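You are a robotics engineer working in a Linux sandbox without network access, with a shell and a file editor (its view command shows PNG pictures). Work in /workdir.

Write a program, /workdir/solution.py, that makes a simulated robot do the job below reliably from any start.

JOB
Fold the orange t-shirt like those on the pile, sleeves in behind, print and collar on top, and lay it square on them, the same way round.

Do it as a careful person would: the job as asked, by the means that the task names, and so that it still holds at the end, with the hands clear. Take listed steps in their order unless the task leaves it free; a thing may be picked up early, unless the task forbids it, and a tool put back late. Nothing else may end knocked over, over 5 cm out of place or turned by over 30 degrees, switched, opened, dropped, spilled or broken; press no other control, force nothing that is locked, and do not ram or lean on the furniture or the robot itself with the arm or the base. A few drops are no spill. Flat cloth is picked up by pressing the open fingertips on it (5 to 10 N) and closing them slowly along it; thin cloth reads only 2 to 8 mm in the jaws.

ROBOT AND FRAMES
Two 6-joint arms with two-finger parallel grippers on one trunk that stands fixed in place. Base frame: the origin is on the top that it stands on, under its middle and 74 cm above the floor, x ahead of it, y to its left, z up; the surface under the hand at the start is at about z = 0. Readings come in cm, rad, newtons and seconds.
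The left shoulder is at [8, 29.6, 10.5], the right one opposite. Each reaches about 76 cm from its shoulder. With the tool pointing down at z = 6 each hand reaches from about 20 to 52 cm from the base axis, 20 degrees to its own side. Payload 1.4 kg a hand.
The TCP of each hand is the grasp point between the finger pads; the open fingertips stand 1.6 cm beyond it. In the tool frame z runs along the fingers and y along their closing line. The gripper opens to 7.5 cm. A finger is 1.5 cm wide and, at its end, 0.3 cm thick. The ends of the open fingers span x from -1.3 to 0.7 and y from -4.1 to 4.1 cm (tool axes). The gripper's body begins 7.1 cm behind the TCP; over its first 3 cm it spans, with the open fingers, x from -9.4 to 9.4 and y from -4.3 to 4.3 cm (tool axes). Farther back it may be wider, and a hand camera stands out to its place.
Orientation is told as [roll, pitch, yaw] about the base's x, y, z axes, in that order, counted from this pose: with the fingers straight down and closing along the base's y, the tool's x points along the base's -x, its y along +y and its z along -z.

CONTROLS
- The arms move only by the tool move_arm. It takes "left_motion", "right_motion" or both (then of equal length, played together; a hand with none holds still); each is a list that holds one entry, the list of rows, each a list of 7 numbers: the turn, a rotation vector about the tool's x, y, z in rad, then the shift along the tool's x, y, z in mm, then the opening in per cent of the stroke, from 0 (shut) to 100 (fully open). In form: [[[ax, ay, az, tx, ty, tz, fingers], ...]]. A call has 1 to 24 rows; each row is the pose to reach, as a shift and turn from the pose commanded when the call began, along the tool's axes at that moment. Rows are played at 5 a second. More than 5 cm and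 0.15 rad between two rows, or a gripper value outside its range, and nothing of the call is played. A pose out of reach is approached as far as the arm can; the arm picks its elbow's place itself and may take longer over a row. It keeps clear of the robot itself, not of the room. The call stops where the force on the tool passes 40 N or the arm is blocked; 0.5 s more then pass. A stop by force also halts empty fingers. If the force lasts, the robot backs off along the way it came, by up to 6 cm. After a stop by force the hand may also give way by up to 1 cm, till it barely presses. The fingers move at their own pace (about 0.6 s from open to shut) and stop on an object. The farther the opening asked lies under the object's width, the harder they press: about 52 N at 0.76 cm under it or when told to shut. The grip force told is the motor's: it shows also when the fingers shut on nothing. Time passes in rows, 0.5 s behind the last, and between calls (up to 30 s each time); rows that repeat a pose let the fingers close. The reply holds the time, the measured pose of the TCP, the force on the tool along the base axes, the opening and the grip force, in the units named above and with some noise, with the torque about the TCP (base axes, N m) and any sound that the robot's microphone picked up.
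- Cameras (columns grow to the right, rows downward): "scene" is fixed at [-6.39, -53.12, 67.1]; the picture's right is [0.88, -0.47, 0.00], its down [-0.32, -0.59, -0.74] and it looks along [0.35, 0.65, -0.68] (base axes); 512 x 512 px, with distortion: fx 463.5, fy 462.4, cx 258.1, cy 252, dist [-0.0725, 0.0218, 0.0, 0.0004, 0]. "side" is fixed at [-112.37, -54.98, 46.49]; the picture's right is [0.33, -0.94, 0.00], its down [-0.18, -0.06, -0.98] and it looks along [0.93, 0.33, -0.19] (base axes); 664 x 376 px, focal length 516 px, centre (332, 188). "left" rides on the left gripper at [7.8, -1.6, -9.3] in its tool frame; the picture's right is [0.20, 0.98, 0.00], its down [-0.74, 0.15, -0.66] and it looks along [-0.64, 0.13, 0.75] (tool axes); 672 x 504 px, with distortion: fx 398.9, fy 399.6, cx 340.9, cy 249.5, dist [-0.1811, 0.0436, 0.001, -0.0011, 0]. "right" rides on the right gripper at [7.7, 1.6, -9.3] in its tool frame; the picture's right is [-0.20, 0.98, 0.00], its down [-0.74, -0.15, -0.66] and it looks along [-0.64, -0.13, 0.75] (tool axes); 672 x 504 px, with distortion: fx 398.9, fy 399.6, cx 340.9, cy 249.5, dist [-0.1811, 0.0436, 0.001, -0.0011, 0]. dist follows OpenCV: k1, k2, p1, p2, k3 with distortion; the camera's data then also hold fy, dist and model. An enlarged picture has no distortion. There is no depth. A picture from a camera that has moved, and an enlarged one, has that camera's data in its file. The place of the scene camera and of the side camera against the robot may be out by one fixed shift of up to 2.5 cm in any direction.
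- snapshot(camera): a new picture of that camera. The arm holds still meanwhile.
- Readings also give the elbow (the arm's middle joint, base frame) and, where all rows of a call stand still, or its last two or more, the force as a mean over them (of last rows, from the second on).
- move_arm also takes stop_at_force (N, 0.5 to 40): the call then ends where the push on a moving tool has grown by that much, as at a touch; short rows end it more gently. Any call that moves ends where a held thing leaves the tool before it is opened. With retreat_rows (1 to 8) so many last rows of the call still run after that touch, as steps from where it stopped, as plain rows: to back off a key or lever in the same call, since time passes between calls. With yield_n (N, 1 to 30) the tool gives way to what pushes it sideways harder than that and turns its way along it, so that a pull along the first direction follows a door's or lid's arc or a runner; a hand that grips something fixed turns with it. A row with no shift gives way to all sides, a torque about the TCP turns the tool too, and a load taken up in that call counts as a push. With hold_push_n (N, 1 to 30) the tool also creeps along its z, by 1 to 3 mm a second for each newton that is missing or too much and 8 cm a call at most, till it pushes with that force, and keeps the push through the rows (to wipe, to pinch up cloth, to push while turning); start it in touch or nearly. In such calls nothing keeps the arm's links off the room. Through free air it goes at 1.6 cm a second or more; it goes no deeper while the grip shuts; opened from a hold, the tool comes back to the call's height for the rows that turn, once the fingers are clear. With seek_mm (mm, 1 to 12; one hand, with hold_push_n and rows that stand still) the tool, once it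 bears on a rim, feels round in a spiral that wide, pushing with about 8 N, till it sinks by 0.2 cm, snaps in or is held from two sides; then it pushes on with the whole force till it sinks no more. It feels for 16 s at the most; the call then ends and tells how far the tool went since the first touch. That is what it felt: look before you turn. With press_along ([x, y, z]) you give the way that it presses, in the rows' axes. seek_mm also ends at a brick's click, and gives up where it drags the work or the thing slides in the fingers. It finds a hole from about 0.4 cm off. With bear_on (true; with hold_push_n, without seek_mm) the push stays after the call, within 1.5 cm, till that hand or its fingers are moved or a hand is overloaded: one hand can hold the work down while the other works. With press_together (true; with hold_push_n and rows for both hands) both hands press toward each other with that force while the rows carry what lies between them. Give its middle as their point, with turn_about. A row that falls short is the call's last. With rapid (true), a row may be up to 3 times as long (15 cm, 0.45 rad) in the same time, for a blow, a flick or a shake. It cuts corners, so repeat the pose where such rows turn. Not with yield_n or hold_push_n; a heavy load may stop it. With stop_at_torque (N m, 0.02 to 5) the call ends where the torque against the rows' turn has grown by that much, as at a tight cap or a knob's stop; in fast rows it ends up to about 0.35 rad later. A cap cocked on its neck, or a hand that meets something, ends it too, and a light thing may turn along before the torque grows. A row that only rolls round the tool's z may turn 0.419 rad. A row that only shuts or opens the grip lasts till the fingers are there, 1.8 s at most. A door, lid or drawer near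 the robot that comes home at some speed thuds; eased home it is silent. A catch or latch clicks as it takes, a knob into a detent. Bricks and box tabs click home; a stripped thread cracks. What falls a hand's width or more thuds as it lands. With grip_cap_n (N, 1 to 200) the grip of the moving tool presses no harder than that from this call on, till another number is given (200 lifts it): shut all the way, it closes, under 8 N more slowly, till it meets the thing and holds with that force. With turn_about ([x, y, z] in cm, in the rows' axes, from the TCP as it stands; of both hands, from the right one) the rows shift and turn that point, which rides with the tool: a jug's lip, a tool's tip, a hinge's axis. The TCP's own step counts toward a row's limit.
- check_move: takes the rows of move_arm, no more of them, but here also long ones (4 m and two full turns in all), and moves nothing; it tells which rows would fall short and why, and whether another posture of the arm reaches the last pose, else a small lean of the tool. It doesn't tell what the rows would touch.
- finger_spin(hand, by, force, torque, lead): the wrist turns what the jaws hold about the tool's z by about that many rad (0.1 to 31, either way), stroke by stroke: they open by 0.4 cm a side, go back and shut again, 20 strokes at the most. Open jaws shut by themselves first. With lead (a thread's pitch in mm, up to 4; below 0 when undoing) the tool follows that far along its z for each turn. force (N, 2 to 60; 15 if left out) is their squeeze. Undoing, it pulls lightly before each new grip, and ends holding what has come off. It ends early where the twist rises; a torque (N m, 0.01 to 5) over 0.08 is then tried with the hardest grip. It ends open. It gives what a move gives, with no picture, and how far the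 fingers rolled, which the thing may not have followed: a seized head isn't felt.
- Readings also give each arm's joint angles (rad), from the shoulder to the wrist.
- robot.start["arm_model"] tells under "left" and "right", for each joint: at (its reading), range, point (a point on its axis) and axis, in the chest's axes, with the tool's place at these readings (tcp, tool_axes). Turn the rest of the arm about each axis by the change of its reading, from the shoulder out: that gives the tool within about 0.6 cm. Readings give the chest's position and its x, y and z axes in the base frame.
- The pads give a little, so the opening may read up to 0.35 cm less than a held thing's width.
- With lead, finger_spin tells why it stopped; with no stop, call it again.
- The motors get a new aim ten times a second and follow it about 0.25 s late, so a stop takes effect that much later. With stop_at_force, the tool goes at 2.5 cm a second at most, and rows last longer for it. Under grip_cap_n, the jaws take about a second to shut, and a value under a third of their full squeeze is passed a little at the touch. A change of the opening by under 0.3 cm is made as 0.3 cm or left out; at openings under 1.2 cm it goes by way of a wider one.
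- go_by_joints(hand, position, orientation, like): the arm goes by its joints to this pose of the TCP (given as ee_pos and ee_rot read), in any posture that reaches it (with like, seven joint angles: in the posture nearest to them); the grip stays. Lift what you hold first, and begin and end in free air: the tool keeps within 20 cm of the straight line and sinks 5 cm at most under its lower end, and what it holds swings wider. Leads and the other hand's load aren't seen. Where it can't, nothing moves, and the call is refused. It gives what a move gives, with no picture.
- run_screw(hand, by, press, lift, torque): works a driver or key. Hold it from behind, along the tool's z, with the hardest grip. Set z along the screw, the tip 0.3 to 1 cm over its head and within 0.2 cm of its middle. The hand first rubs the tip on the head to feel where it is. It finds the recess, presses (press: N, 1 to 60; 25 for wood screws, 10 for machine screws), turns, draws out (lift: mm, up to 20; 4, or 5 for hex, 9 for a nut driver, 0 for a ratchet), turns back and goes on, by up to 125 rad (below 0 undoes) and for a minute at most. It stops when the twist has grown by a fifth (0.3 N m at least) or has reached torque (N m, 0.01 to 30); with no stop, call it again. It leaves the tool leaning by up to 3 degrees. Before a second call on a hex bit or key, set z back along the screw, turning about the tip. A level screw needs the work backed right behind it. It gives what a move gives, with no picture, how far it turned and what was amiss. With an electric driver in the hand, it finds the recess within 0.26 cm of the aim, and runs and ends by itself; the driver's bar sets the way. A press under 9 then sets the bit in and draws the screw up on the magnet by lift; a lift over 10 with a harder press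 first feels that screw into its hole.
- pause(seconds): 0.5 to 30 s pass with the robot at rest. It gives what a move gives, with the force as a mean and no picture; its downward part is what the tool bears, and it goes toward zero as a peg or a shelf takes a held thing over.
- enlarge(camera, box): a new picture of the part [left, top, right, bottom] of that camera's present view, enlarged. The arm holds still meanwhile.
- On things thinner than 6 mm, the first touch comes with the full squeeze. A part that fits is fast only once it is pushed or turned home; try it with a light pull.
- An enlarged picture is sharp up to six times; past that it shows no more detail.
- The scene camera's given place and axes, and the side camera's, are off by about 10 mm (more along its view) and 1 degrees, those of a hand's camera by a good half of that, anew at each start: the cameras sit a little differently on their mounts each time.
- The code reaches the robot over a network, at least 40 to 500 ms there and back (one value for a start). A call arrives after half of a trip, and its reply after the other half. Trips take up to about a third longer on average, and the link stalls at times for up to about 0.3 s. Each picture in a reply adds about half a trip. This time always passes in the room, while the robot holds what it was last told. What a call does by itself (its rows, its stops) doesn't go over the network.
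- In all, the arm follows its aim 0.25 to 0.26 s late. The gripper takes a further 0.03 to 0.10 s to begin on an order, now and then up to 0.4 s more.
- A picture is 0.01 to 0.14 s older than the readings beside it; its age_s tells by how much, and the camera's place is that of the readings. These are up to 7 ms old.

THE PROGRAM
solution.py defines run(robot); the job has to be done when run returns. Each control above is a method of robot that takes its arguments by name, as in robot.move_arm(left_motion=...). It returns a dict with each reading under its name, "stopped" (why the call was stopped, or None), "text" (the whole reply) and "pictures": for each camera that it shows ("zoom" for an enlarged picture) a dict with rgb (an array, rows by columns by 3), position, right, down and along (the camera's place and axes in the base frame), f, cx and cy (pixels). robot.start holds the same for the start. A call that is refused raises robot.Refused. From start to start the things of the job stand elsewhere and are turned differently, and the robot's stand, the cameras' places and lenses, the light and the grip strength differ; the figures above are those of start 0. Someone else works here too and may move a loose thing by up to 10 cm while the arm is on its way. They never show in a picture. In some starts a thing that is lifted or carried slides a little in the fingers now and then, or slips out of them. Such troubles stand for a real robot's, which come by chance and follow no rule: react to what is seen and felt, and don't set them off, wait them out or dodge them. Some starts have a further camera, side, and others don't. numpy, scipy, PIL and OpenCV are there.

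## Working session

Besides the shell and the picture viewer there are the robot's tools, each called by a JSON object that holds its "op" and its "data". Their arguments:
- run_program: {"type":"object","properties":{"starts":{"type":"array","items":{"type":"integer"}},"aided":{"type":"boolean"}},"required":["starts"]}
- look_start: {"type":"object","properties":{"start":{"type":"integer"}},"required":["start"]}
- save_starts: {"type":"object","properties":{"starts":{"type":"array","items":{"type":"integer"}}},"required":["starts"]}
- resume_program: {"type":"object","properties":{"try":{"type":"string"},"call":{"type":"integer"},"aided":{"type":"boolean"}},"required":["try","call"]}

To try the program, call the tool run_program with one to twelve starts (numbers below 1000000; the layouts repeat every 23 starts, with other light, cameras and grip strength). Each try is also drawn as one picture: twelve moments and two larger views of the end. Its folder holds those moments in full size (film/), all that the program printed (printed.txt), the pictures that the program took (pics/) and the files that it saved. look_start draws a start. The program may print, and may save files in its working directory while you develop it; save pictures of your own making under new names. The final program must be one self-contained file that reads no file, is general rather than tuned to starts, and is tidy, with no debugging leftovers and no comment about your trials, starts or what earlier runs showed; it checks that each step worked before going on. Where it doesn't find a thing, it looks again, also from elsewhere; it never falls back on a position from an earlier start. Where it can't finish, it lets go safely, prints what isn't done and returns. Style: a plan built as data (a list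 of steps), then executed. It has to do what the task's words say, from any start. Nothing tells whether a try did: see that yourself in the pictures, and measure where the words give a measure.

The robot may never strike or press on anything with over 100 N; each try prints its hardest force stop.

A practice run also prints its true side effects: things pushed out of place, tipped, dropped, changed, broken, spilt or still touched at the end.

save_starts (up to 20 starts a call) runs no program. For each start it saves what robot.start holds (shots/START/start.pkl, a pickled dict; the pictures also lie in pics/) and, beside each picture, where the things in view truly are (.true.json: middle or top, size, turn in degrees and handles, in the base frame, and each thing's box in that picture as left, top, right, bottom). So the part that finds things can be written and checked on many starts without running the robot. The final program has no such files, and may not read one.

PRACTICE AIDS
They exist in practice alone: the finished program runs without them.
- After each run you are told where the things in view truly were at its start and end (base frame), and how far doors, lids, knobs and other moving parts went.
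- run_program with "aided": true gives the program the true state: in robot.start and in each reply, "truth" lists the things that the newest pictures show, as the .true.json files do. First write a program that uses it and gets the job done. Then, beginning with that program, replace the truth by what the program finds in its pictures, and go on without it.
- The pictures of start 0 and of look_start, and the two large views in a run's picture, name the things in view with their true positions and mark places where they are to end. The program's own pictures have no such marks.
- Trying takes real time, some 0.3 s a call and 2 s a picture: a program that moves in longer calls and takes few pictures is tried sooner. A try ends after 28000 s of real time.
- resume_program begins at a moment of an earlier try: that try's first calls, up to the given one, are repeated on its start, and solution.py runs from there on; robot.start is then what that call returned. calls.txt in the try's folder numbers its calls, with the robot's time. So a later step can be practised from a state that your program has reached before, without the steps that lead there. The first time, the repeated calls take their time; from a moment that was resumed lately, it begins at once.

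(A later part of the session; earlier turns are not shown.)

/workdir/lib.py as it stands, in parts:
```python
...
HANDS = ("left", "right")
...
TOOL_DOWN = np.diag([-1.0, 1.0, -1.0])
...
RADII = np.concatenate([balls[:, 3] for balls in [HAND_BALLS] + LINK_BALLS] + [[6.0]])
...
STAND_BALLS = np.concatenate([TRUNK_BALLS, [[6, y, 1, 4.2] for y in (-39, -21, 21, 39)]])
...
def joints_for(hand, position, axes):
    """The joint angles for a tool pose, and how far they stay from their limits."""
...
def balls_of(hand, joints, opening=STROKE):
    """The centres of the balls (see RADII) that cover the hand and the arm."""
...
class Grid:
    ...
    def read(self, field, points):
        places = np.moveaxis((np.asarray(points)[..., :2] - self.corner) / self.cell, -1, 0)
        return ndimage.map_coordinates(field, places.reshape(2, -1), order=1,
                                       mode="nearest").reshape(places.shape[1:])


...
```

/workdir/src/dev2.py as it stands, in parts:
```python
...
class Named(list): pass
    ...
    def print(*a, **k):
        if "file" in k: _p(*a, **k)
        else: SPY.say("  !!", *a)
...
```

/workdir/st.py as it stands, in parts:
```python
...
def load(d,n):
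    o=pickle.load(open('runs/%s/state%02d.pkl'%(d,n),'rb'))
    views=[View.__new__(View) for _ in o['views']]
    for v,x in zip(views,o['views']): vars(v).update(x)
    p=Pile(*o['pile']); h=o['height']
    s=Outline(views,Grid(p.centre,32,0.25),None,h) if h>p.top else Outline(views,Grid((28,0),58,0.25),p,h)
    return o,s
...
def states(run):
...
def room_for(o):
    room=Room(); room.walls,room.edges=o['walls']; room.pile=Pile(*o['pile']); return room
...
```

View /workdir/v/m.png

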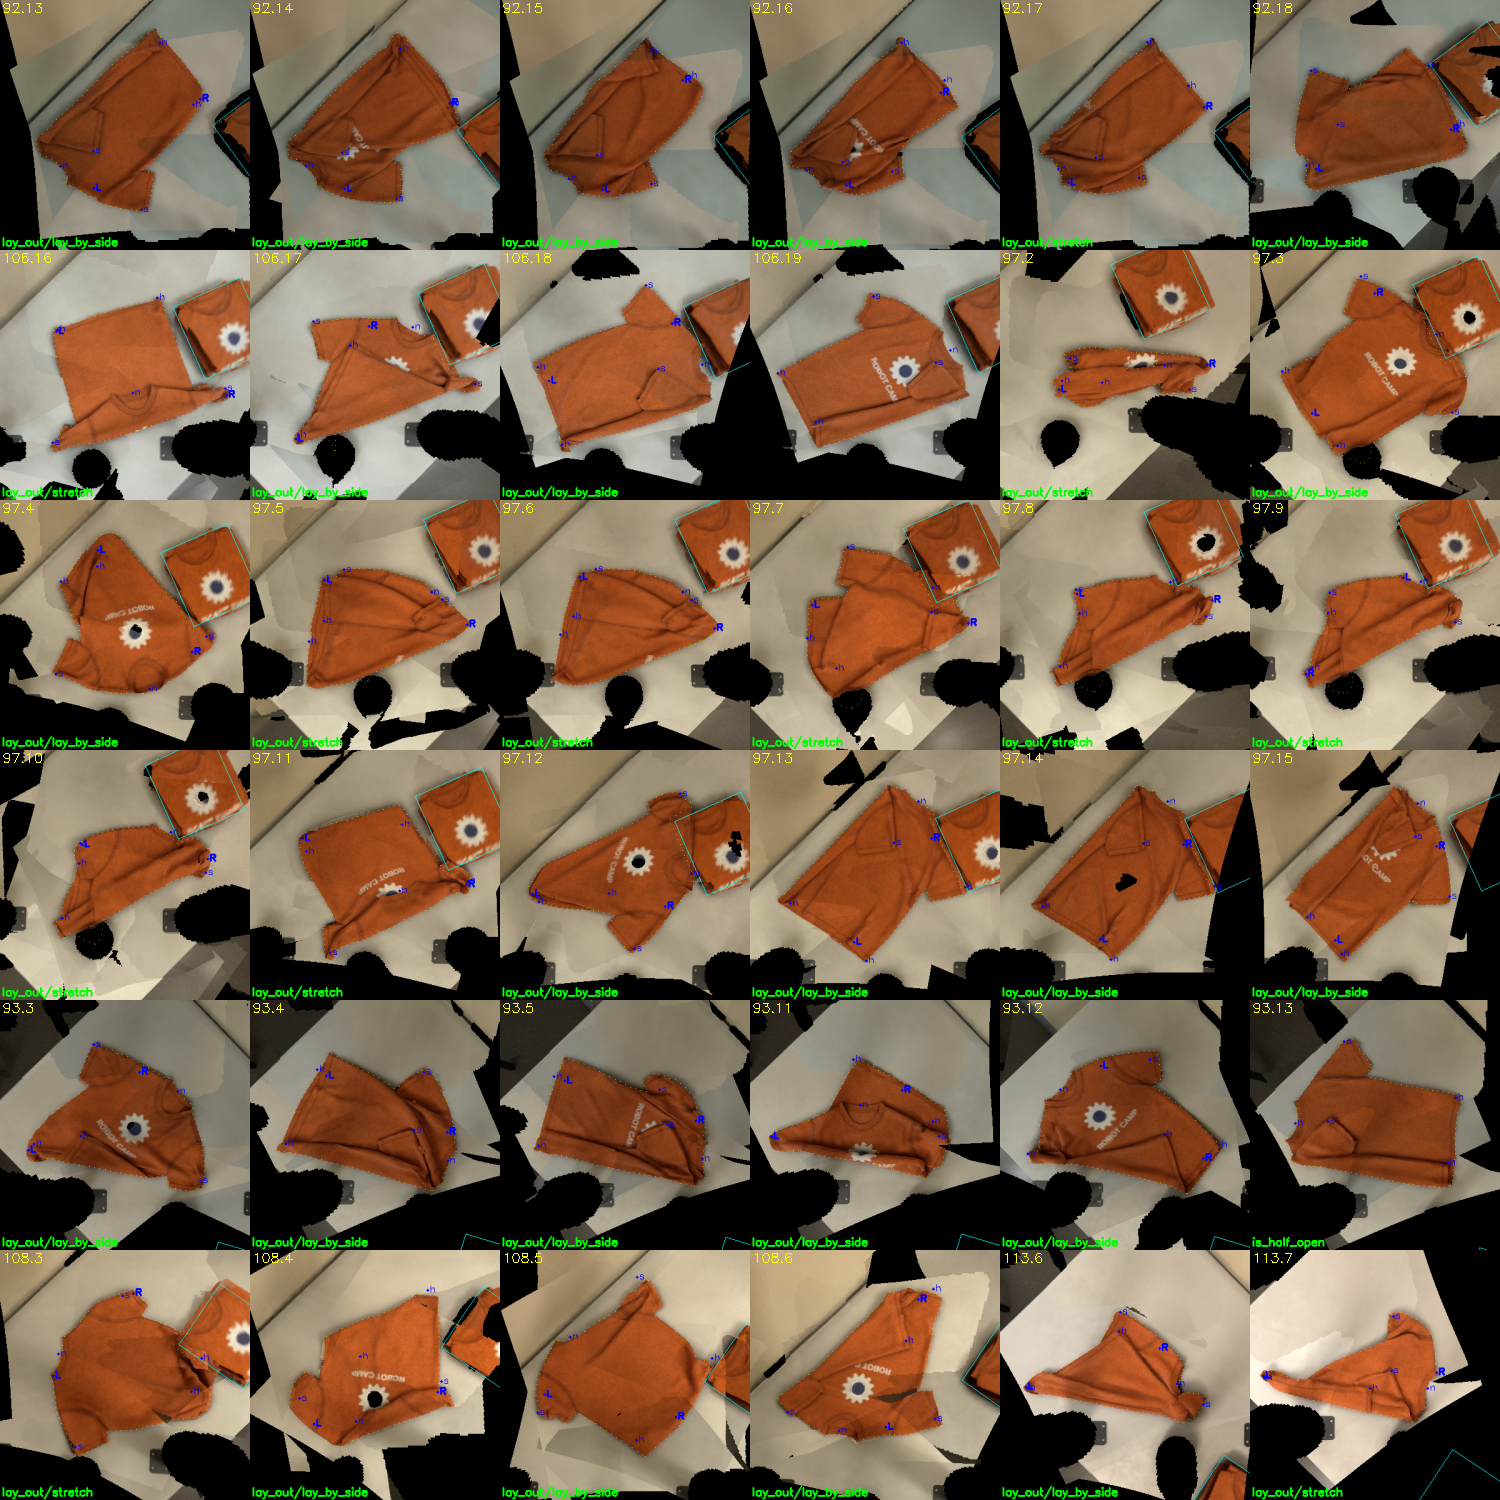

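```bash
cd /workdir && export OMP_NUM_THREADS=1; grep -h "^#" runs/038_start{95,97,103,108,301,106,101}/brief.txt | cut -c1-330; for k in 92 106; do head -12 runs/038_start$k/brief.txt | cut -c1-170; done; cat u4.py why.py seg.py | head -70
```

```text
#266 work move real=2529 t=536.6 L1(29.8,23.6,41.7) e(0.3,0.1,0.6) F(0.2,0.4,-0.2) w0.0 R1(49.6,-20.4,41.0) e(0.1,0.5,-0.1) F(-1.5,0.8,-0.9) w0.25 stopped in row 1 (left hand): the held thing left the tool; the commanded pose is now the measured one
#265 work move real=1639 t=420.2 R9(8.0,11.0,10.3) e(3.5,0.6,1.5) F(-1.0,-7.1,-3.1) w5.2  right hand out of reach, approached as far as the arm can: row 7 (row 7: the arm would meet the other arm; short by 2.4 cm and 0.192 rad)
#268 work move real=1655 t=423.4 R4(8.2,11.0,10.3) e(0.2,0.6,-8.8) F(-1.5,-2.2,-2.1) w2.51  right hand out of reach, approached as far as the arm can: row 1 (row 1: the arm would meet the other arm; short by 2.3 cm and 0.035 rad)
#163 work move real=834 t=237.9 L15(36.7,6.3,21.1) e(2.8,-21.4,-21.9) F(4.5,-3.8,3.3) w0.37 R15(5.5,10.5,20.6) e(-3.9,18.5,-22.2) F(-1.4,4.6,3.3) w0.31  right hand out of reach, approached as far as the arm can: row 7 (row 7: the arm would meet the robot's body; short by 0.5 cm and 0.035 rad)
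#166 work move real=846 t=240.5 L11(37.5,5.2,21.0) e(-7.4,9.4,12.9) F(-6.2,4.2,-7.0) w0.37 R11(5.8,10.3,20.4) e(-13.2,12.7,12.3) F(-2.8,6.1,5.4) w0.31  right hand out of reach, approached as far as the arm can: row 1 (row 1: the arm would meet the robot's body; short by 1.7 cm and 0.105 rad)
#180 work move real=890 t=259.4 L4(0.2,14.7,0.5) e(-0.2,-0.1,0.9) F(1.3,0.9,1.4) w4.52 R4(44.5,6.2,0.7) e(0.9,0.5,2.6) F(-0.7,-0.7,3.0) w4.51 stopped in row 4 (left hand): the force on the tool passed its limit at 40 N (the readings are from after the stop); the commanded pose is now the measured one
#358 work move real=2125 t=576.3 L15(38.0,2.8,21.5) e(3.8,-24.9,-21.4) F(7.9,-5.5,5.8) w0.39 R15(6.3,7.0,21.4) e(-3.8,15.3,-21.4) F(-1.3,6.7,4.6) w0.26  right hand out of reach, approached as far as the arm can: row 7 (row 7: the arm would meet the robot's body; short by 0.3 cm and 0.035 rad)
#269 work move real=2126 t=441.5 L24(44.7,-5.4,28.5) e(6.9,-7.0,3.3) F(-2.9,1.9,-5.1) w0.23 stopped in row 24 (left hand): the arm was blocked; the commanded pose is now the measured one
#271 work move real=2143 t=443.4 L13(44.6,-5.5,29.5) e(19.3,-0.3,21.4) F(3.4,-2.1,5.4) w0.23  left hand out of reach, approached as far as the arm can: row 1 (row 1: joint 3, 4 at its end (1 is at the shoulder); short by 3.0 cm and 0.087 rad)
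#273 look12 move real=2171 t=446.1 L7(44.5,-5.3,30.6) e(9.4,-5.3,0.4) F(2.6,-3.5,9.3) w1.03 R7(31.9,-39.6,24.0) e(-6.9,-28.1,-9.3) F(-3.4,0.8,-6.9) w7.47  left hand out of reach, approached as far as the arm can: row 1 (row 1: joint 3, 4 at its end (1 is at the shoulder); short by 0.9 cm and 0.087 rad)
#276 look12 move real=2181 t=449.7 L7(44.5,-5.6,30.6) e(9.4,-5.6,0.4) F(-1.7,-1.5,-1.5) w7.47 R7(33.1,-36.1,23.9) e(-4.4,-15.6,-4.7) F(-3.5,-0.1,-3.7) w7.47  left hand out of reach, approached as far as the arm can: row 1 (row 1: joint 3, 4 at its end (1 is at the shoulder); short by 0.9 cm and 0.105 rad)
#279 look12 move real=2185 t=452.9 L5(44.1,-5.5,31.8) e(9.0,-5.5,1.6) F(0.4,-0.3,5.2) w7.47 R5(33.3,-31.9,24.2) e(2.1,-12.1,-6.9) F(0.6,-1.3,3.0) w7.47  left hand out of reach, approached as far as the arm can: row 1 (row 1: joint 3, 4 at its end (1 is at the shoulder); short by 1.4 cm and 0.14 rad)
#282 look12 move real=2188 t=456.0 L7(44.2,-5.6,31.6) e(18.7,-14.1,-4.9) F(-1.9,-0.3,-4.5) w7.47 R7(34.9,-27.1,25.9) e(5.4,-26.5,-11.5) F(-3.7,2.1,-5.2) w7.47  left hand out of reach, approached as far as the arm can: row 1 (row 1: joint 3, 4 at its end (1 is at the shoulder); short by 3.2 cm and 0.175 rad)
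#285 look12 move real=2192 t=459.0 L5(43.6,-5.7,32.8) e(13.6,-6.0,-10.2) F(2.0,-2.3,3.2) w7.47 R5(34.9,-22.2,28.4) e(10.6,-14.0,-15.3) F(1.0,0.4,-3.8) w7.47  left hand out of reach, approached as far as the arm can: row 1 (row 1: joint 3, 4 at its end (1 is at the shoulder); short by 1.8 cm and 0.087 rad)
#288 look12 move real=2195 t=462.0 L6(42.4,-6.4,33.8) e(29.0,-4.2,-6.0) F(0.8,0.4,-1.2) w7.47 R6(34.3,-18.7,30.4) e(9.6,-11.5,-12.2) F(0.9,-1.6,0.4) w7.47  left hand out of reach, approached as far as the arm can: row 1 (row 1: joint 3, 4 at its end (1 is at the shoulder); short by 3.4 cm and 0.07 rad)
#300 work move real=2211 t=474.6 L18(42.1,-6.1,34.5) e(21.7,-46.0,12.5) F(-3.5,0.9,-3.2) w7.47 R18(28.8,-49.5,32.2) e(-16.9,-6.7,19.6) F(-0.2,1.0,-4.7) w7.47  left hand out of reach, approached as far as the arm can: row 1 (row 1: joint 3, 4 at its end (1 is at the shoulder); short by 5.1 cm and 0.087 rad)
#305 look13 move real=2217 t=481.0 L5(34.5,-14.7,35.7) e(13.9,7.1,-2.9) F(-2.0,2.1,0.4) w7.47 R5(32.3,-46.6,33.4) e(-4.5,-4.2,3.7) F(0.4,3.2,-6.8) w5.52  left hand out of reach, approached as far as the arm can: row 3 (row 3: joint 3 at its end (1 is at the shoulder); short by 5.1 cm and 0.192 rad)
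#308 look13 move real=2220 t=484.2 L3(27.8,-18.7,37.3) e(7.3,3.1,-1.3) F(0.3,-0.6,3.5) w7.47 R3(35.5,-44.3,30.7) e(-1.3,-1.9,1.0) F(-0.6,4.7,-6.2) w7.5  left hand out of reach, approached as far as the arm can: row 2 (row 2: joint 3 at its end (1 is at the shoulder); short by 3.0 cm and 0.122 rad)
#311 look13 move real=2224 t=487.5 L2(27.9,-18.9,37.1) e(4.1,-5.5,-1.2) F(0.4,-0.3,-2.8) w7.47 R2(36.1,-43.3,29.9) e(-0.6,-0.8,0.2) F(-2.4,6.2,-5.3) w7.5  left hand out of reach, approached as far as the arm can: row 1 (row 1: joint 3 at its end (1 is at the shoulder); short by 2.5 cm and 0.105 rad)
#314 look13 move real=2227 t=490.5 L9(29.0,-17.1,38.1) e(3.6,-25.6,1.5) F(-2.0,1.2,-2.4) w7.47 R9(38.5,-38.4,30.7) e(8.9,-37.7,-6.8) F(-3.2,4.0,-5.3) w7.5  left hand out of reach, approached as far as the arm can: row 1 (row 1: joint 3 at its end (1 is at the shoulder); short by 2.2 cm and 0.07 rad)
#317 look13 move real=2230 t=493.5 L7(29.0,-17.3,37.6) e(15.5,-15.1,-2.1) F(-2.1,-0.1,-7.8) w7.47 R7(38.9,-33.3,30.7) e(16.1,-24.8,-6.3) F(3.4,-4.0,5.6) w7.5  left hand out of reach, approached as far as the arm can: row 1 (row 1: joint 3 at its end (1 is at the shoulder); short by 1.9 cm and 0.035 rad)
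#320 look13 move real=2234 t=496.5 L7(30.2,-15.6,37.9) e(4.8,-24.1,1.3) F(2.9,-1.4,3.6) w7.47 R7(39.6,-28.1,31.6) e(10.1,-27.5,-5.8) F(-3.4,3.2,-3.9) w7.5  left hand out of reach, approached as far as the arm can: row 1 (row 1: joint 3, 4 at its end (1 is at the shoulder); short by 3.1 cm and 0.087 rad)
#329 look13 move real=2245 t=505.4 L7(29.8,-14.6,37.7) e(5.9,-26.2,13.9) F(3.2,-2.0,7.0) w7.47 R7(31.0,-47.9,30.7) e(-4.5,-16.7,2.2) F(0.3,3.3,-3.6) w7.5  left hand out of reach, approached as far as the arm can: row 1 (row 1: joint 3, 4 at its end (1 is at the shoulder); short by 1.6 cm and 0.122 rad)
#335 work move real=2253 t=511.5 L16(29.9,-14.6,37.2) e(9.5,-54.5,15.2) F(-0.8,0.8,-5.4) w7.47 R16(29.0,-38.7,27.0) e(-16.4,9.6,14.5) F(-0.5,0.5,-4.9) w7.5  left hand out of reach, approached as far as the arm can: row 1 (row 1: joint 3, 4 at its end (1 is at the shoulder); short by 2.8 cm and 0.07 rad)
#340 look14 move real=2261 t=517.7 L4(24.6,-18.9,38.4) e(4.0,2.9,-0.2) F(2.6,-1.5,7.8) w7.47 R4(37.1,-41.5,23.8) e(-2.4,-0.8,2.8) F(-2.2,2.1,-5.1) w6.28  left hand out of reach, approached as far as the arm can: row 3 (row 3: joint 3 at its end (1 is at the shoulder); short by 2.6 cm and 0.105 rad)
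#343 look14 move real=2266 t=522.5 L17(22.5,-20.5,39.0) e(1.9,1.3,0.4) F(3.7,-2.1,7.2) w7.47 R17(29.7,-42.4,19.4) e(-3.9,4.0,-5.1) F(-5.0,1.2,-6.3) w7.5  left hand out of reach, approached as far as the arm can: row 10 (row 10: joint 3 at its end (1 is at the shoulder); short by 0.3 cm and 0.017 rad)
#346 look14 move real=2271 t=526.2 L7(21.3,-21.1,39.4) e(0.8,0.7,0.8) F(0.2,1.8,-0.4) w7.47 R7(30.7,-47.0,25.6) e(-1.1,0.2,-3.7) F(-0.2,-2.1,-4.2) w7.5  left hand out of reach, approached as far as the arm can: row 5 (row 5: joint 3 at its end (1 is at the shoulder); short by 0.4 cm and 0.017 rad)
#349 look14 move real=2274 t=529.4 L12(24.9,-18.2,39.4) e(-0.5,-26.7,2.8) F(1.0,-1.7,0.5) w7.47 R12(33.7,-40.5,24.2) e(4.2,-39.9,-13.2) F(-4.1,-1.1,-5.4) w7.5  left hand out of reach, approached as far as the arm can: row 2 (row 2: joint 3 at its end (1 is at the shoulder); short by 2.1 cm and 0.052 rad)
#352 look14 move real=2277 t=532.5 L10(26.2,-17.2,39.6) e(0.8,-25.7,3.0) F(-2.7,1.0,-4.6) w7.47 R10(34.7,-36.3,23.5) e(5.2,-35.6,-14.0) F(-5.1,-0.3,-7.1) w7.5  left hand out of reach, approached as far as the arm can: row 1 (row 1: joint 3 at its end (1 is at the shoulder); short by 1.5 cm and 0.035 rad)
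#355 look14 move real=2281 t=535.6 L9(27.1,-16.2,39.7) e(1.7,-24.8,3.2) F(3.3,-2.6,5.3) w7.47 R9(35.8,-31.2,23.7) e(6.3,-30.6,-13.7) F(-4.9,-0.8,-6.1) w7.5  left hand out of reach, approached as far as the arm can: row 1 (row 1: joint 3 at its end (1 is at the shoulder); short by 2.4 cm and 0.052 rad)
#367 work move real=2299 t=551.0 L19(25.5,-15.9,40.0) e(5.1,-55.8,18.0) F(3.6,-1.7,7.3) w7.47 R19(29.4,-48.1,31.5) e(-11.6,-8.9,18.9) F(-0.6,0.2,-2.3) w7.5  left hand out of reach, approached as far as the arm can: row 1 (row 1: joint 3, 4 at its end (1 is at the shoulder); short by 2.4 cm and 0.07 rad)
#372 look15 move real=2305 t=557.0 L3(22.9,-18.3,40.2) e(2.4,3.5,1.6) F(-1.1,1.2,-0.1) w7.47 R3(29.3,-49.6,28.2) e(-0.8,-1.1,4.0) F(0.4,1.4,-3.7) w5.8  left hand out of reach, approached as far as the arm can: row 2 (row 2: joint 3 at its end (1 is at the shoulder); short by 1.8 cm and 0.035 rad)
#375 look15 move real=2308 t=560.1 L3(21.7,-19.9,39.9) e(1.1,1.9,1.3) F(0.5,1.7,0.8) w7.47 R3(32.1,-46.9,22.2) e(-1.4,-2.1,2.4) F(-1.7,-1.4,2.0) w7.5  left hand out of reach, approached as far as the arm can: row 2 (row 2: joint 3 at its end (1 is at the shoulder); short by 0.8 cm and 0.017 rad)
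#378 look15 move real=2311 t=563.1 L1(21.2,-20.0,40.4) e(0.7,1.8,1.8) F(1.6,-0.2,5.6) w7.47 R1(33.5,-44.8,19.5) e(0.0,-0.1,-0.2) F(-0.4,-1.2,2.1) w7.5  left hand out of reach, approached as far as the arm can: row 1 (row 1: joint 3 at its end (1 is at the shoulder); short by 2.0 cm and 0.035 rad)
#381 look15 move real=2315 t=566.0 L10(23.9,-18.1,40.2) e(-1.6,-26.7,3.7) F(3.2,-2.1,1.6) w7.47 R10(36.7,-41.0,21.7) e(7.1,-40.3,-15.7) F(-2.6,5.5,-2.3) w7.5  left hand out of reach, approached as far as the arm can: row 1 (row 1: joint 3 at its end (1 is at the shoulder); short by 1.1 cm and 0.035 rad)
#384 look15 move real=2318 t=569.0 L9(24.4,-17.4,40.8) e(-1.0,-25.9,4.2) F(-0.3,-1.0,0.8) w7.47 R9(38.8,-36.0,23.4) e(9.3,-35.4,-14.0) F(-2.0,2.7,-3.3) w7.5  left hand out of reach, approached as far as the arm can: row 1 (row 1: joint 3 at its end (1 is at the shoulder); short by 3.1 cm and 0.087 rad)
#387 look15 move real=2322 t=572.0 L5(23.4,-17.3,40.8) e(14.3,-11.1,-0.5) F(2.2,-1.0,1.3) w7.47 R5(41.3,-31.3,24.0) e(-3.5,-20.1,-0.5) F(-3.5,4.9,-4.6) w7.5  left hand out of reach, approached as far as the arm can: row 1 (row 1: joint 3 at its end (1 is at the shoulder); short by 2.9 cm and 0.07 rad)
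#396 look15 move real=2333 t=580.9 L8(23.5,-16.4,39.6) e(-0.3,-28.0,15.8) F(3.1,-2.3,4.4) w7.47 R8(30.8,-48.2,30.3) e(-4.7,-16.9,1.8) F(-0.4,3.5,-5.3) w7.5  left hand out of reach, approached as far as the arm can: row 1 (row 1: joint 3, 4 at its end (1 is at the shoulder); short by 1.7 cm and 0.122 rad)
#402 work move real=2341 t=586.9 L13(23.2,-16.4,39.8) e(2.8,-56.2,17.8) F(4.7,-1.6,7.9) w7.47 R13(28.2,-41.4,26.9) e(-8.8,4.8,14.4) F(-1.5,0.8,-4.9) w7.5  left hand out of reach, approached as far as the arm can: row 1 (row 1: joint 3, 4 at its end (1 is at the shoulder); short by 5.3 cm and 0.175 rad)
#407 look16 move real=2347 t=592.8 L3(21.6,-19.2,39.6) e(1.1,2.6,1.0) F(0.4,0.5,1.7) w7.47 R3(28.7,-47.5,27.3) e(-1.4,1.0,3.1) F(0.1,1.1,-7.1) w5.82  left hand out of reach, approached as far as the arm can: row 2 (row 2: joint 3 at its end (1 is at the shoulder); short by 0.9 cm and 0.035 rad)
#410 look16 move real=2351 t=596.3 L1(21.5,-19.7,39.4) e(0.9,2.1,0.8) F(4.1,-1.5,7.0) w7.47 R1(30.2,-48.5,23.5) e(0.1,-0.1,-0.7) F(-2.1,1.4,-5.1) w7.5  left hand out of reach, approached as far as the arm can: row 1 (row 1: joint 3 at its end (1 is at the shoulder); short by 2.2 cm and 0.07 rad)
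#413 look16 move real=2355 t=599.3 L1(21.3,-20.1,39.5) e(0.8,1.7,0.9) F(4.0,-0.6,7.2) w7.47 R1(30.5,-52.7,22.9) e(-0.1,-0.4,-0.9) F(1.1,4.6,-5.5) w7.5  left hand out of reach, approached as far as the arm can: row 1 (row 1: joint 3 at its end (1 is at the shoulder); short by 1.9 cm and 0.07 rad)
#416 look16 move real=2359 t=602.5 L11(23.5,-18.1,39.9) e(-2.0,-26.6,3.3) F(3.0,-2.0,4.3) w7.47 R11(34.7,-48.5,24.5) e(5.1,-47.9,-12.9) F(-0.3,3.3,-3.6) w7.5  left hand out of reach, approached as far as the arm can: row 1 (row 1: joint 3 at its end (1 is at the shoulder); short by 1.0 cm and 0.035 rad)
#419 look16 move real=2362 t=605.5 L8(22.8,-18.3,39.5) e(13.7,-12.1,-1.9) F(-2.2,1.0,-7.7) w7.47 R8(36.4,-44.4,26.1) e(11.8,-32.5,-14.4) F(0.2,1.4,-3.1) w7.5  left hand out of reach, approached as far as the arm can: row 1 (row 1: joint 3 at its end (1 is at the shoulder); short by 1.0 cm and 0.017 rad)
#422 look16 move real=2366 t=608.5 L7(21.6,-18.4,39.4) e(12.5,-12.2,-2.0) F(2.6,-2.0,1.4) w7.47 R7(39.2,-40.3,25.6) e(-5.6,-29.0,1.1) F(-2.6,5.3,-5.6) w7.5  left hand out of reach, approached as far as the arm can: row 1 (row 1: joint 3, 4 at its end (1 is at the shoulder); short by 1.3 cm and 0.035 rad)
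#428 look16 move real=2373 t=614.2 L8(21.4,-17.6,39.0) e(1.5,-26.0,15.2) F(2.2,-1.5,4.8) w7.47 R8(30.5,-38.1,26.1) e(2.4,1.9,-1.4) F(1.7,-1.1,4.1) w7.5  left hand out of reach, approached as far as the arm can: row 1 (row 1: joint 3, 4 at its end (1 is at the shoulder); short by 1.6 cm and 0.122 rad)
#434 look16 move real=2380 t=620.0 L8(21.2,-17.1,39.2) e(1.4,-25.6,15.4) F(3.2,-1.2,7.2) w7.47 R8(30.9,-48.4,30.4) e(-4.7,-17.2,1.9) F(-0.3,3.4,-5.3) w7.5  left hand out of reach, approached as far as the arm can: row 1 (row 1: joint 3, 4 at its end (1 is at the shoulder); short by 2.1 cm and 0.175 rad)
#440 work move real=2388 t=626.2 L15(21.7,-17.1,38.6) e(1.3,-57.0,16.6) F(-2.0,0.1,-3.5) w7.47 R15(31.4,-49.6,25.5) e(-14.9,-2.6,13.0) F(0.4,0.1,-3.3) w7.5  left hand out of reach, approached as far as the arm can: row 1 (row 1: joint 3, 4 at its end (1 is at the shoulder); short by 4.9 cm and 0.209 rad)
#445 look17 move real=2396 t=634.3 L17(21.1,-20.1,39.5) e(0.5,1.7,0.9) F(-0.5,2.6,-1.1) w7.47 R17(27.0,-46.7,24.9) e(-4.8,0.5,-4.5) F(-3.4,0.5,-6.3) w6.03  left hand out of reach, approached as far as the arm can: row 12 (row 12: joint 3 at its end (1 is at the shoulder); short by 0.3 cm and 0.017 rad)
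#452 look17 move real=2408 t=644.4 L14(43.9,-6.0,35.3) e(9.6,-7.6,2.6) F(2.0,0.2,0.2) w7.47 R14(40.9,-20.0,36.3) e(-0.1,-0.1,-0.2) F(-0.5,0.7,-0.8) w7.5 stopped in row 14 (left hand): the arm was blocked; the commanded pose is now the measured one
#455 look17 move real=2412 t=647.5 L16(43.8,-6.0,35.0) e(3.6,-13.3,1.9) F(3.7,-1.0,6.3) w7.47 R16(40.9,-20.0,36.3) e(-0.1,-0.1,-0.2) F(-1.2,-0.2,-2.6) w7.5  left hand out of reach, approached as far as the arm can: row 1 (row 1: joint 3, 4 at its end (1 is at the shoulder); short by 1.8 cm and 0.209 rad)
#458 look17 move real=2416 t=650.6 L4(43.9,-6.0,35.1) e(9.6,-7.6,2.4) F(2.7,-2.4,4.5) w7.47 R4(44.3,-20.1,32.6) e(-7.2,0.0,10.7) F(1.7,0.8,3.8) w7.5  left hand out of reach, approached as far as the arm can: row 1 (row 1: joint 3, 4 at its end (1 is at the shoulder); short by 1.9 cm and 0.087 rad)
#461 look17 move real=2419 t=653.7 L5(43.9,-5.9,35.1) e(18.5,-14.4,-1.5) F(-1.8,0.2,-3.9) w7.47 R5(42.8,-16.0,33.6) e(13.3,-15.4,-3.8) F(-5.8,0.1,-7.2) w7.5  left hand out of reach, approached as far as the arm can: row 1 (row 1: joint 3, 4 at its end (1 is at the shoulder); short by 4.9 cm and 0.14 rad)
#464 look17 move real=2423 t=656.7 L5(44.1,-5.9,35.2) e(18.6,-14.4,-1.3) F(-2.2,-0.4,-3.2) w7.47 R5(41.1,-12.6,34.0) e(11.5,-12.0,-3.4) F(-4.8,0.3,-7.8) w7.5  left hand out of reach, approached as far as the arm can: row 1 (row 1: joint 3, 4 at its end (1 is at the shoulder); short by 4.6 cm and 0.105 rad)
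#244 work move real=1519 t=386.6 R7(23.2,-49.9,5.0) e(0.3,0.2,1.8) F(-0.3,-0.3,3.7) w1.29 stopped in row 5 (right hand): the held thing left the tool; the commanded pose is now the measured one
#269 work move real=1619 t=424.0 R7(27.2,-53.1,4.9) e(-0.2,-0.1,1.9) F(-0.2,0.1,3.5) w2.53 stopped in row 3 (right hand): the held thing left the tool; the commanded pose is now the measured one
LOOK 0 @75 t=92 real=126 cpu=15 area 344 print 0 views 2
   pile [ 39.3 -43. ] -53.5 [20.7 22.6] 4.0 true ([40.2, -42.7], -52.0) ([40.2, -43.0], -54.0)
SURVEY [(45, 47.5), (135, 22.0), (-134, 23.5), (-44, 98.0)] left 9 [ 61.9 -17.5] 134 1 right 8 [15.4 14.3] -70 1
  > lay_out/string_out [ 52.6 -23.3] -148 -1 cost 0.6 after 0 R[ 22.3 -22.9]
  !! A move had to be broken off: there is no clear way for the arms.
LOOK 1 @83 t=104 real=155 cpu=21 area 376 print 0 views 4
  > lay_out/string_out [ 52.8 -23.8] -148 -1 cost 0.6 after 0 R[ 21.9 -22.9]
  !! A move had to be broken off: there is no clear way for the arms.
LOOK 2 @87 t=113 real=176 cpu=27 area 377 print 0 views 2
  > lay_out/string_out [ 52.5 -23.4] 31 1 cost 0.6 after 0 R[ 22.2 -22.9]
  > lay_out/string_out [ 52.5 -23.5] -150 -1 cost 0.6 after 0 R[ 22.2 -22.9]
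  > lay_out/string_out [26.  24.8] -174 1 cost 1.4 after 0 L[ 22.2 -22.9]
LOOK 0 @75 t=107 real=136 cpu=16 area 337 print 0 views 2
   pile [ 40.4 -37.6] -66.0 [20.9 22.7] 2.4 true ([40.6, -37.4], -64.0) ([40.2, -37.1], -66.0)
SURVEY [(44, 48.0), (134, 23.0), (-135, 22.0), (-44, 97.5)] left 12 [ 18.  -22.2] 42 1 right 8 [15.  16.8] -71 1
  > lay_out/string_out [27.9 26.6] 182 1 cost 2.2 after 0 R[ 17.4 -24.6]
  !! A move had to be broken off: there is no clear way for the arms.
LOOK 1 @79 t=116 real=153 cpu=21 area 388 print 0 views 2
  > lay_out/string_out [ 24.8 -24.3] -3 1 cost 0.5 after 4 R[ 21.5 -23.2]
  !! A move had to be broken off: a pinch took no cloth.
LOOK 2 @91 t=136 real=254 cpu=23 area 343 print 0 views 2
  > lay_out/string_out [28.1 26.3] -177 1 cost 1.7 after 0 R[ 17.4 -24.1]
  !! A move had to be broken off: there is no clear way for the arms.
LOOK 3 @95 t=144 real=267 cpu=28 area 343 print 0 views 2
from st import *
import sys
for d in glob.glob('runs/%s_start*'%sys.argv[1]):
    if 'out of reach' not in open(d+'/brief.txt').read(): continue
    f=open(d+'/log.pkl','rb'); mis=pickle.load(open(d+'/state00.pkl','rb'))['arms']['misread']
    while True:
        try: name,kw,r,tag=pickle.load(f)
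        except EOFError: break
        if 'out of reach' in r.get('text',''):
            J={h:joints_for(h,np.array(r[h+'_ee_pos']),Rotation.from_euler('xyz',r[h+'_ee_rot']).as_matrix()@TOOL_DOWN)[0] for h in HANDS}
            B={h:balls_of(h,J[h],r[h+'_width']) for h in HANDS}
            D=np.linalg.norm(B['left'][:,None]-B['right'],axis=-1)-RADII[:,None]-RADII
            with np.printoptions(precision=2): print(d[-4:],tag,[k for k in kw],r['text'].split('(row')[1][:50],'gap %.1f'%D.min(),np.unravel_index(D.argmin(),D.shape),'\n   ',*[(J[h],r['state']['joints'][h]-mis[h],round(gap(B[h][:-3],RADII[:-3],STAND_BALLS[:,:3],STAND_BALLS[:,3]),1)) for h in HANDS])
# why.py DIR N STEP : why proposals are refused
from st import *
import st,sys,maps
d=sys.argv[1]; d='../../tmp/dry/'+d if d.isdigit() else d
ims=[]
for n in sys.argv[2].split(','):
    o=pickle.load(open('runs/%s/state%02d.pkl'%(d,int(n)),'rb')); job=Job.__new__(Job); job.room=room_for(o); job.random=np.random.default_rng(0); vars(job).update(thaw(o['job']))
    job.shirt=outline(pickle.load(open('runs/%s/mask%02d.pkl'%(d,int(n)),'rb'))) if 'tmp' in d else load(d,int(n))[1]
    k=int(sys.argv[3])
    if k: print('holds',holds(job,PLAN[k-1]))
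    import lib; lib.find_pile=lambda *a:None; Job.views_of_pile=lambda s:None
    for options,cov,known in itertools.islice(PLAN[k].propose(job),int(sys.argv[4]) if len(sys.argv)>4 else 8):
        txt=[]
        for grips in options[:2]:
            txt.append(' '.join('%s%s%s'%(h[0],g.point,[len(g.postures(h,job.room,i)[1]) for i in (0,1)]) for h,g in grips.items()))
            for cost,post in pinch_choices(job.room,grips):
                r=Route(job.room,{h:g.path for h,g in grips.items()},{h:w[3]+(w[1]-w[2])/2 for h,w in post.items()},{h:upright(pose_of(h,w[3])[1]) for h,w in post.items()})
                p,t,l=r.measure(np.stack(list(r.ways.values()),1)); txt.append('(c%.1f+%.1f pos%.1f@%d/%d lee%.1f)'%(cost,r.cost,abs(p).max(),abs(p).max(1).argmax(),len(p),l.min()))
        if txt==globals().get("prev"): continue
        prev=txt; print(n,*txt)
        ims.append(maps.mapimg(job.room,[(job.shirt.rim[::4],(0,0,0))]+[(np.array([g.point]+[s[:2] for s in g.path]),(200,0,0) if h=='left' else (0,0,255)) for h,g in options[0].items()],n,0.5))
maps.sheet(ims,8)
# seg.py RUN start look : the calls of one move, and its hand pictures (list in /tmp/seg)
import sys,re,glob
d='runs/%s_start%s'%tuple(sys.argv[1:3]); n=int(sys.argv[3]); on=False; k=0; P=[p for p in sorted(glob.glob(d+'/pics/*.png'),key=lambda p:int(p.split('/')[-1].split('_')[0])) if '/000_' not in p]; out=[]
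for l in open(d+'/dev.txt'):
    if l.startswith('LOOK'): on=int(l.split()[1])==n
    if ' snap ' in l:
        if on and ' work ' in l: out.append(k)
        k+=1; continue
    if on and ' look' not in l and ' paus ' not in l and len(sys.argv)<5: print(re.sub(r' work move real=\d+ t=[\d.]+','',l.rstrip())[:190])
calls=[l for l in open(d+'/calls.txt')]
import pickle,cv2
f=open(d+'/log.pkl','rb'); k=0; names=[]
while out and k<=out[-1]:
    name,kw,r,tag=pickle.load(f)
    if name=='snapshot':
        if k in out:
            c,p=next(iter(r['pictures'].items())); fn='/tmp/s_%s_%s_%d_%s.png'%(sys.argv[2],n,k,c[0]); cv2.imwrite(fn,cv2.imdecode(p['png'],1)[...,::-1]); names.append(fn)
        k+=1
open('/tmp/seg','a').write(' '.join(names)+' ')
```

```bash
cd /workdir && export OMP_NUM_THREADS=1; cat > u13.py <<'E'
from st import *
import sys
np.set_printoptions(precision=2)
def calls(d,want):
    f=open('runs/'+d+'/log.pkl','rb'); n=0
    while n<=max(want):
        x=pickle.load(f)
        if n in want: yield n,x
        n+=1
if __name__=='__main__':
  for a in sys.argv[2:]:
    k,w=a.split(':'); d='%s_start%s'%(sys.argv[1],k); o=pickle.load(open('runs/'+d+'/state00.pkl','rb')); mis=o['arms']['misread']; room=room_for(o); print(k,'misread',*mis.values())
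    for n,(name,kw,r,tag) in calls(d,list(map(int,w.split(',')))):
        J={h:joints_for(h,np.array(r[h+'_ee_pos']),Rotation.from_euler('xyz',r[h+'_ee_rot']).as_matrix()@TOOL_DOWN)[0] for h in HANDS}
        B={h:balls_of(h,J[h],r[h+'_width']) for h in HANDS}
        D=np.linalg.norm(B['left'][:,None]-B['right'],axis=-1)-RADII[:,None]-RADII
        print(' #',n,name,'armgap %.1f'%D.min(),*np.unravel_index(D.argmin(),D.shape))
        for h in HANDS:
            if h+'_motion' not in kw and D.min()>6: continue
            S=np.linalg.norm(B[h][:-3,None]-STAND_BALLS[:,:3],axis=-1)-RADII[:-3,None]-STAND_BALLS[:,3]
            print('    ',h[0],'read',np.array(r[h+'_joint angles']),'ik',J[h],'aim',r['state']['joints'][h]-mis[h],'stand %.1f'%S.min(),*np.unravel_index(S.argmin(),S.shape))
E
python3 u13.py 038 108:268,269,445,452 103:163,180,358 97:265
```

```text
108 misread [-0.04  0.01 -0.   -0.01  0.    0.09] [-0.03  0.    0.01  0.08 -0.01  0.01]
 # 268 move_arm armgap 28.2 11 22
     l read [0.59 0.5  0.   1.57 1.06 1.58 1.28] ik [-0.59  0.5   1.57  1.06  0.01 -1.28] aim [-0.59  0.49  1.56  1.09 -0.   -1.28] stand 18.5 20 18
 # 269 move_arm armgap 26.9 11 17
     l read [0.58 0.83 0.   0.05 1.53 1.44 1.24] ik [-0.59  0.65  0.43  1.34 -0.13 -1.24] aim [-0.56  0.25  1.08  1.3  -0.1  -1.32] stand 17.8 20 18
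 # 445 move_arm armgap 11.3 0 17
     l read [0.93 0.81 0.   0.06 1.38 0.75 1.87] ik [-0.93  0.63  0.41  1.2  -0.82 -1.87] aim [-0.95  0.56  0.66  0.96 -0.86 -1.98] stand 16.8 20 18
     r read [-0.51 -0.2   0.    1.46  1.35  1.58 -0.84] ik [-0.51 -0.2   1.46  1.35 -0.01 -0.84] aim [-0.2  -0.2   1.46  1.35 -0.39 -1.82] stand 20.0 20 17
 # 452 move_arm armgap 7.2 11 11
     l read [0.51 0.78 0.   0.04 1.53 1.16 1.84] ik [-0.51  0.57  0.45  1.32 -0.41 -1.84] aim [-0.52  0.02  1.2   1.28 -0.3  -1.97] stand 18.4 20 18
     r read [-0.01 -0.15  0.    1.3   1.1   1.16  1.61] ik [-0.01 -0.15  1.3   1.1   0.41  1.61] aim [-0.01 -0.15  1.31  1.08  0.41  1.65] stand 20.3 20 17
103 misread [ 0.01  0.01  0.01  0.02 -0.   -0.03] [-0.01  0.01  0.    0.03  0.01  0.05]
 # 163 move_arm armgap 4.7 18 13
     l read [0.67 0.3  0.   1.05 1.4  1.74 0.68] ik [-0.67  0.3   1.05  1.4   0.17 -0.69] aim [-0.43 -0.21  0.93  1.41  0.71 -0.78] stand 19.2 20 18
     r read [1.65 0.3  0.   1.09 1.35 1.93 1.06] ik [ 1.65  0.3   1.1   1.35 -0.36  1.06] aim [ 1.49 -0.39  1.    1.41 -0.04 -0.24] stand -2.8 11 6
 # 180 move_arm armgap 20.8 9 11
     l read [ 1.97 -0.44  0.    2.56  0.82  1.77  0.76] ik [-1.97 -0.44  2.56  0.82  0.2  -0.75] aim [-1.96 -0.42  2.59  0.77  0.2  -0.74] stand 1.8 2 18
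     r read [0.83 0.88 0.   0.98 0.94 1.96 0.8 ] ik [ 0.83  0.88  0.98  0.94 -0.39  0.8 ] aim [ 0.83  0.91  1.01  0.93 -0.38  0.79] stand 15.2 20 17
 # 358 move_arm armgap 4.8 18 13
     l read [0.68 0.41 0.   0.9  1.4  1.67 0.65] ik [-0.69  0.41  0.9   1.4   0.1  -0.65] aim [-0.47 -0.19  0.92  1.42  0.78 -0.73] stand 18.7 20 18
     r read [1.57 0.16 0.   1.24 1.39 1.81 1.34] ik [ 1.57  0.16  1.24  1.39 -0.24  1.34] aim [ 1.48 -0.39  1.    1.41 -0.12 -0.04] stand -2.2 11 6
97 misread [-0.02  0.02  0.   -0.01  0.02 -0.02] [-0.01  0.01  0.    0.02 -0.01  0.02]
 # 265 move_arm armgap 0.1 9 13
     l read [ 0.98 -0.59  0.    1.63  1.36  0.61  1.11] ik [-0.98 -0.59  1.63  1.36 -0.96 -1.11] aim [-1.   -0.59  1.63  1.36 -0.94 -1.13] stand 10.5 1 8
     r read [1.4  0.37 0.   1.42 1.19 1.51 1.59] ik [1.4  0.37 1.42 1.19 0.06 1.59] aim [ 1.7   0.45  1.33  1.25 -0.4   1.34] stand 5.7 11 4
```

```bash
cd /workdir && export OMP_NUM_THREADS=1; for a in "106 1" "97 5" "97 8" "97 13" "103 6" "103 7" "95 11" "101 6"; do echo "-- $a"; python3 seg.py 038 $a | grep -v "LOOK\|sides" | sed -n '1p;4,6p' | cut -c1-165; done; python3 seg.py 038 101 6 | tail -7 | cut -c1-165
```

```text
-- 106 1
  > lay_out/string_out [ 24.8 -24.3] -3 1 cost 0.5 after 4 R[ 21.5 -23.2]
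#84 R1(21.7,-23.2,3.8) e(0.2,0.0,-0.2) F(0.7,1.7,1.7) w4.45
#85 R4(21.5,-23.1,0.7) e(-0.4,-0.5,1.3) F(-0.5,0.7,10.8) w4.45
#86 R7(20.7,-22.1,0.3) e(-0.7,-1.1,1.3) F(1.5,-2.3,10.8) w0.0
-- 97 5
  > lay_out/stretch [ 13.5 -10.8] -64 1 47.5926002830066 56.0 cost 12.2 after 0 L[32.8 13.9] R[ 20.1 -27.1]
#185 L1(33.3,13.8,3.7) e(0.5,-0.1,-0.3) F(2.7,-1.2,0.7) w4.53 R1(20.7,-27.0,3.9) e(0.6,0.0,-0.1) F(0.8,-3.5,2.5) w4.51
#186 L4(32.7,14.0,-0.4) e(0.5,-0.5,0.5) F(-1.0,0.1,5.5) w4.53 R4(20.3,-27.0,0.0) e(0.3,0.3,0.4) F(-0.1,-4.6,11.5) w4.51
#187 L7(32.2,13.2,-0.4) e(1.5,-0.7,0.9) F(4.9,0.7,4.9) w0.25 R7(20.6,-26.6,-0.0) e(0.5,-0.7,0.5) F(-3.6,-7.5,13.8) w0.05
-- 97 8
  > lay_out/stretch [13.2 -9.7] -66 1 43.549352645880795 56.0 cost 0.6 after 0 L[26.7  4.7] R[ 24.9 -34.1]
#247 L1(27.1,4.3,3.9) e(0.4,-0.4,-0.1) F(0.2,-1.4,2.3) w4.53 R1(25.5,-34.2,3.9) e(0.6,-0.1,-0.1) F(0.5,1.2,2.5) w4.51
#248 L3(26.8,4.6,-0.1) e(0.0,-0.2,0.6) F(-0.9,-1.4,6.7) w4.53 R3(25.0,-34.2,0.2) e(0.2,-0.2,0.6) F(0.8,2.7,10.2) w4.51
#249 L7(26.5,3.3,-0.1) e(0.6,-0.3,1.1) F(-2.4,6.6,5.2) w0.25 R7(24.8,-33.0,0.1) e(0.6,-0.6,0.7) F(3.2,-3.1,8.9) w0.0
-- 97 13
  > lay_out/lay_by_side [41.5 15. ] -44 -1 (26.0, 36.5) 40.5 44.5 cost 0.9 after 0 L[14.5  8.8] R[ 44.5 -13.5]
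#350 R1(44.9,-13.2,4.0) e(0.4,0.3,0.0) F(-0.7,0.4,2.5) w3.96
#351 L4(14.6,8.8,-0.0) e(-0.0,-0.2,0.4) F(0.6,-1.2,8.3) w4.0 R4(44.6,-13.3,1.3) e(0.3,0.6,2.4) F(4.8,2.5,15.9) w3.96
#352 L7(14.7,8.7,-0.0) e(-0.1,-0.3,0.7) F(0.8,-2.2,10.2) w0.37 R7(44.6,-13.5,-0.1) e(0.4,0.5,1.6) F(1.9,2.1,10.2) w0.0
-- 103 6
  > lay_out/stretch [ 13.  -11.3] 116 -1 50.55588817381082 56.0 cost 2.8 after 2 R[45.2  5.2] L[-0.1 12.7]
  > lay_out/stretch [ 16.2 -10.3] 123 -1 51.0 56.0 cost 2.6 after 2 R[46.6  3.3] L[-0.1 12.7]
  > lay_out/stretch [ 12.7 -11.4] 116 -1 51.0 56.0 cost 2.1 after 2 R[45.6 -1.8] L[-0.1 12.7]
  > lay_out/stretch [ 15.7 -11.1] 122 -1 51.0 56.0 cost 2.2 after 2 R[45.6 -1.8] L[-0.1 12.7]
-- 103 7
  > lay_out/stretch [ 12.8 -11.6] 117 -1 51.0 56.0 cost 2.5 after 2 R[47.3  3.6] L[ 0.1 12.7]
  > lay_out/stretch [44.6  7.3] 122 1 49.54701923861506 56.0 cost 2.5 after 4 R[45.   6.9] L[ 0.1 12.7]
  > lay_out/stretch [ 13.4 -10.7] 117 -1 50.102282322622116 56.0 cost 2.3 after 6 R[47.3  3.6] L[ 2.1 10.2]
#201 L12(1.8,10.9,9.6) e(0.1,-0.4,0.6) F(2.9,0.2,3.8) w4.42 R12(46.7,3.1,9.0) e(0.1,0.1,0.3) F(-8.2,-5.9,-3.9) w4.44
-- 95 11
  > lay_out/stretch [12.5 -9.5] 115 -1 44.98586071524556 56.0 cost 13.4 after 0 R[ 24.3 -22.8] L[40.1 14.3]
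#261 L4(40.3,14.5,0.3) e(0.7,0.0,1.2) F(0.9,-0.1,8.7) w4.52 R4(24.3,-22.9,0.0) e(-0.2,0.0,0.5) F(1.2,1.6,10.2) w4.52
#262 L7(39.5,14.3,0.3) e(1.5,0.5,1.6) F(5.0,-0.2,11.0) w0.47 R7(24.5,-21.6,0.0) e(-0.2,-0.2,0.7) F(-4.5,-3.8,7.5) w0.25
#263 L1(39.5,13.7,1.6) e(0.7,0.1,-0.4) F(-0.8,1.4,-3.2) w0.41 R1(25.0,-21.1,1.7) e(0.6,0.1,-0.3) F(0.3,-2.8,-3.3) w0.27
-- 101 6
  > lay_out/lay_by_side [ 15.  -13.7] -78 1 (26.0, 36.5) 40.5 44.5 cost 0.7 after 0 L[36.3  9. ] R[ 42.2 -30.3]
#195 R1(42.6,-30.5,4.2) e(0.5,-0.3,0.2) F(-0.6,-0.3,1.5) w4.03
#196 L4(36.1,8.7,-0.1) e(0.1,-0.3,0.8) F(0.9,-0.8,8.6) w4.0 R4(42.2,-30.5,1.0) e(0.6,0.0,1.9) F(-0.3,-2.1,14.1) w4.0
#197 L7(36.1,8.6,-0.2) e(0.3,-0.3,1.2) F(1.4,-0.8,9.6) w0.49 R7(42.4,-30.5,-0.2) e(1.1,0.1,1.1) F(-1.0,-1.1,9.0) w0.09
#198 L1(36.4,8.7,1.5) e(0.2,-0.3,-0.5) F(-0.8,1.8,-3.7) w0.32 R1(42.4,-30.0,1.4) e(0.3,0.3,-0.6) F(-0.8,-1.3,-3.2) w0.09
   widths 0.32 0.09
#199 L10(27.6,10.1,43.3) e(-0.1,-0.3,0.4) F(0.9,-1.6,1.6) w0.32 R10(47.5,-29.9,42.7) e(0.5,-0.2,-0.1) F(0.8,-2.2,-2.1) w0.09
#200 L21(11.6,8.0,1.3) e(-0.2,-0.3,-0.3) F(-0.6,-0.3,3.0) w0.32 R21(21.2,-35.2,1.6) e(0.2,-0.0,-0.1) F(1.6,1.4,2.5) w0.09
   span 44.4
#201 L1(11.4,7.8,1.2) e(-0.4,-0.5,-0.4) F(-0.2,-0.6,2.6) w2.52 R1(21.3,-35.2,1.5) e(0.3,-0.1,-0.1) F(0.7,2.9,1.5) w2.49
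#202 L4(10.9,6.1,9.3) e(-0.2,-0.8,-0.6) F(-0.1,1.3,-3.2) w2.52 R4(20.8,-37.3,9.8) e(0.4,-0.6,-0.1) F(2.0,1.2,-3.0) w2.49
```

```bash
cd /workdir && export OMP_NUM_THREADS=1; python3 - <<'E'
from st import *
r=pickle.load(open('runs/038_start106/mask13.pkl','rb')); print(r['truth']); print(r['piles'][0])
S=states('038')
for a,b in zip(S,S[1:]):
    if a['d']==b['d'] and '40.5 44.5' in a['next']['line'] and not a['next']['broke'] and a['d'][9:] in ('102','106','113','101','97','301','92'):
        L=open('runs/%s/brief.txt'%a['d']).read().split('LOOK %d '%a['n'])[1]; print(a['d'][9:],a['n'],re.search('widths (.*)',L).group(1),end=' | ')
E
```

```text
{'name': 'orange t-shirt', 'centre': [43.3, -5.2, 1.4], 'corners': [[53.5, -18.2, 0.2], [56.3, 4.2, 0.4], [34.1, 7.1, 2.1], [31.3, -15.0, 1.5]], 'top_z': 3.9, 'own_corners': [[55.2, -2.9, 1.3], [53.7, -14.1, 1.0], [42.8, -12.3, 1.0], [44.3, 2.8, 0.9]], 'lies_open': 0.32, 'neck': [54.9, -6.4, 0.7]}
{'name': 'folded orange t-shirt', 'centre': [40.6, -37.4, 3.1], 'size': [21.5, 24.4, 2.1], 'yaw': -64.0, 'tilt': 0, 'foot_top_z': [2.1, 4.1]}
92 11 0.25 0.29 | 92 12 0.23 0.34 | 92 15 0.3 0.31 | 92 16 0.31 0.47 | 92 18 0.31 0.28 | 97 3 0.35 0.18 | 97 4 0.18 0.35 | 97 14 0.44 0.14 | 97 15 0.32 0.37 | 101 6 0.32 0.09 | 101 10 0.41 0.35 | 101 11 0.29 0.35 | 102 5 0.26 0.29 | 102 6 0.45 0.42 | 102 7 0.42 0.29 | 102 8 0.38 0.29 | 102 9 0.29 0.32 | 102 10 0.32 0.32 | 102 11 0.29 0.29 | 102 13 0.29 0.29 | 102 14 0.32 0.42 | 102 15 0.26 0.29 | 102 16 0.29 0.29 | 106 8 0.42 0.38 | 106 9 0.42 0.3 | 106 18 0.38 0.38 | 113 8 0.31 0.29 | 113 9 0.39 0.39 | 301 3 0.39 0.32 | 301 16 0.32 0.44 | 
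```

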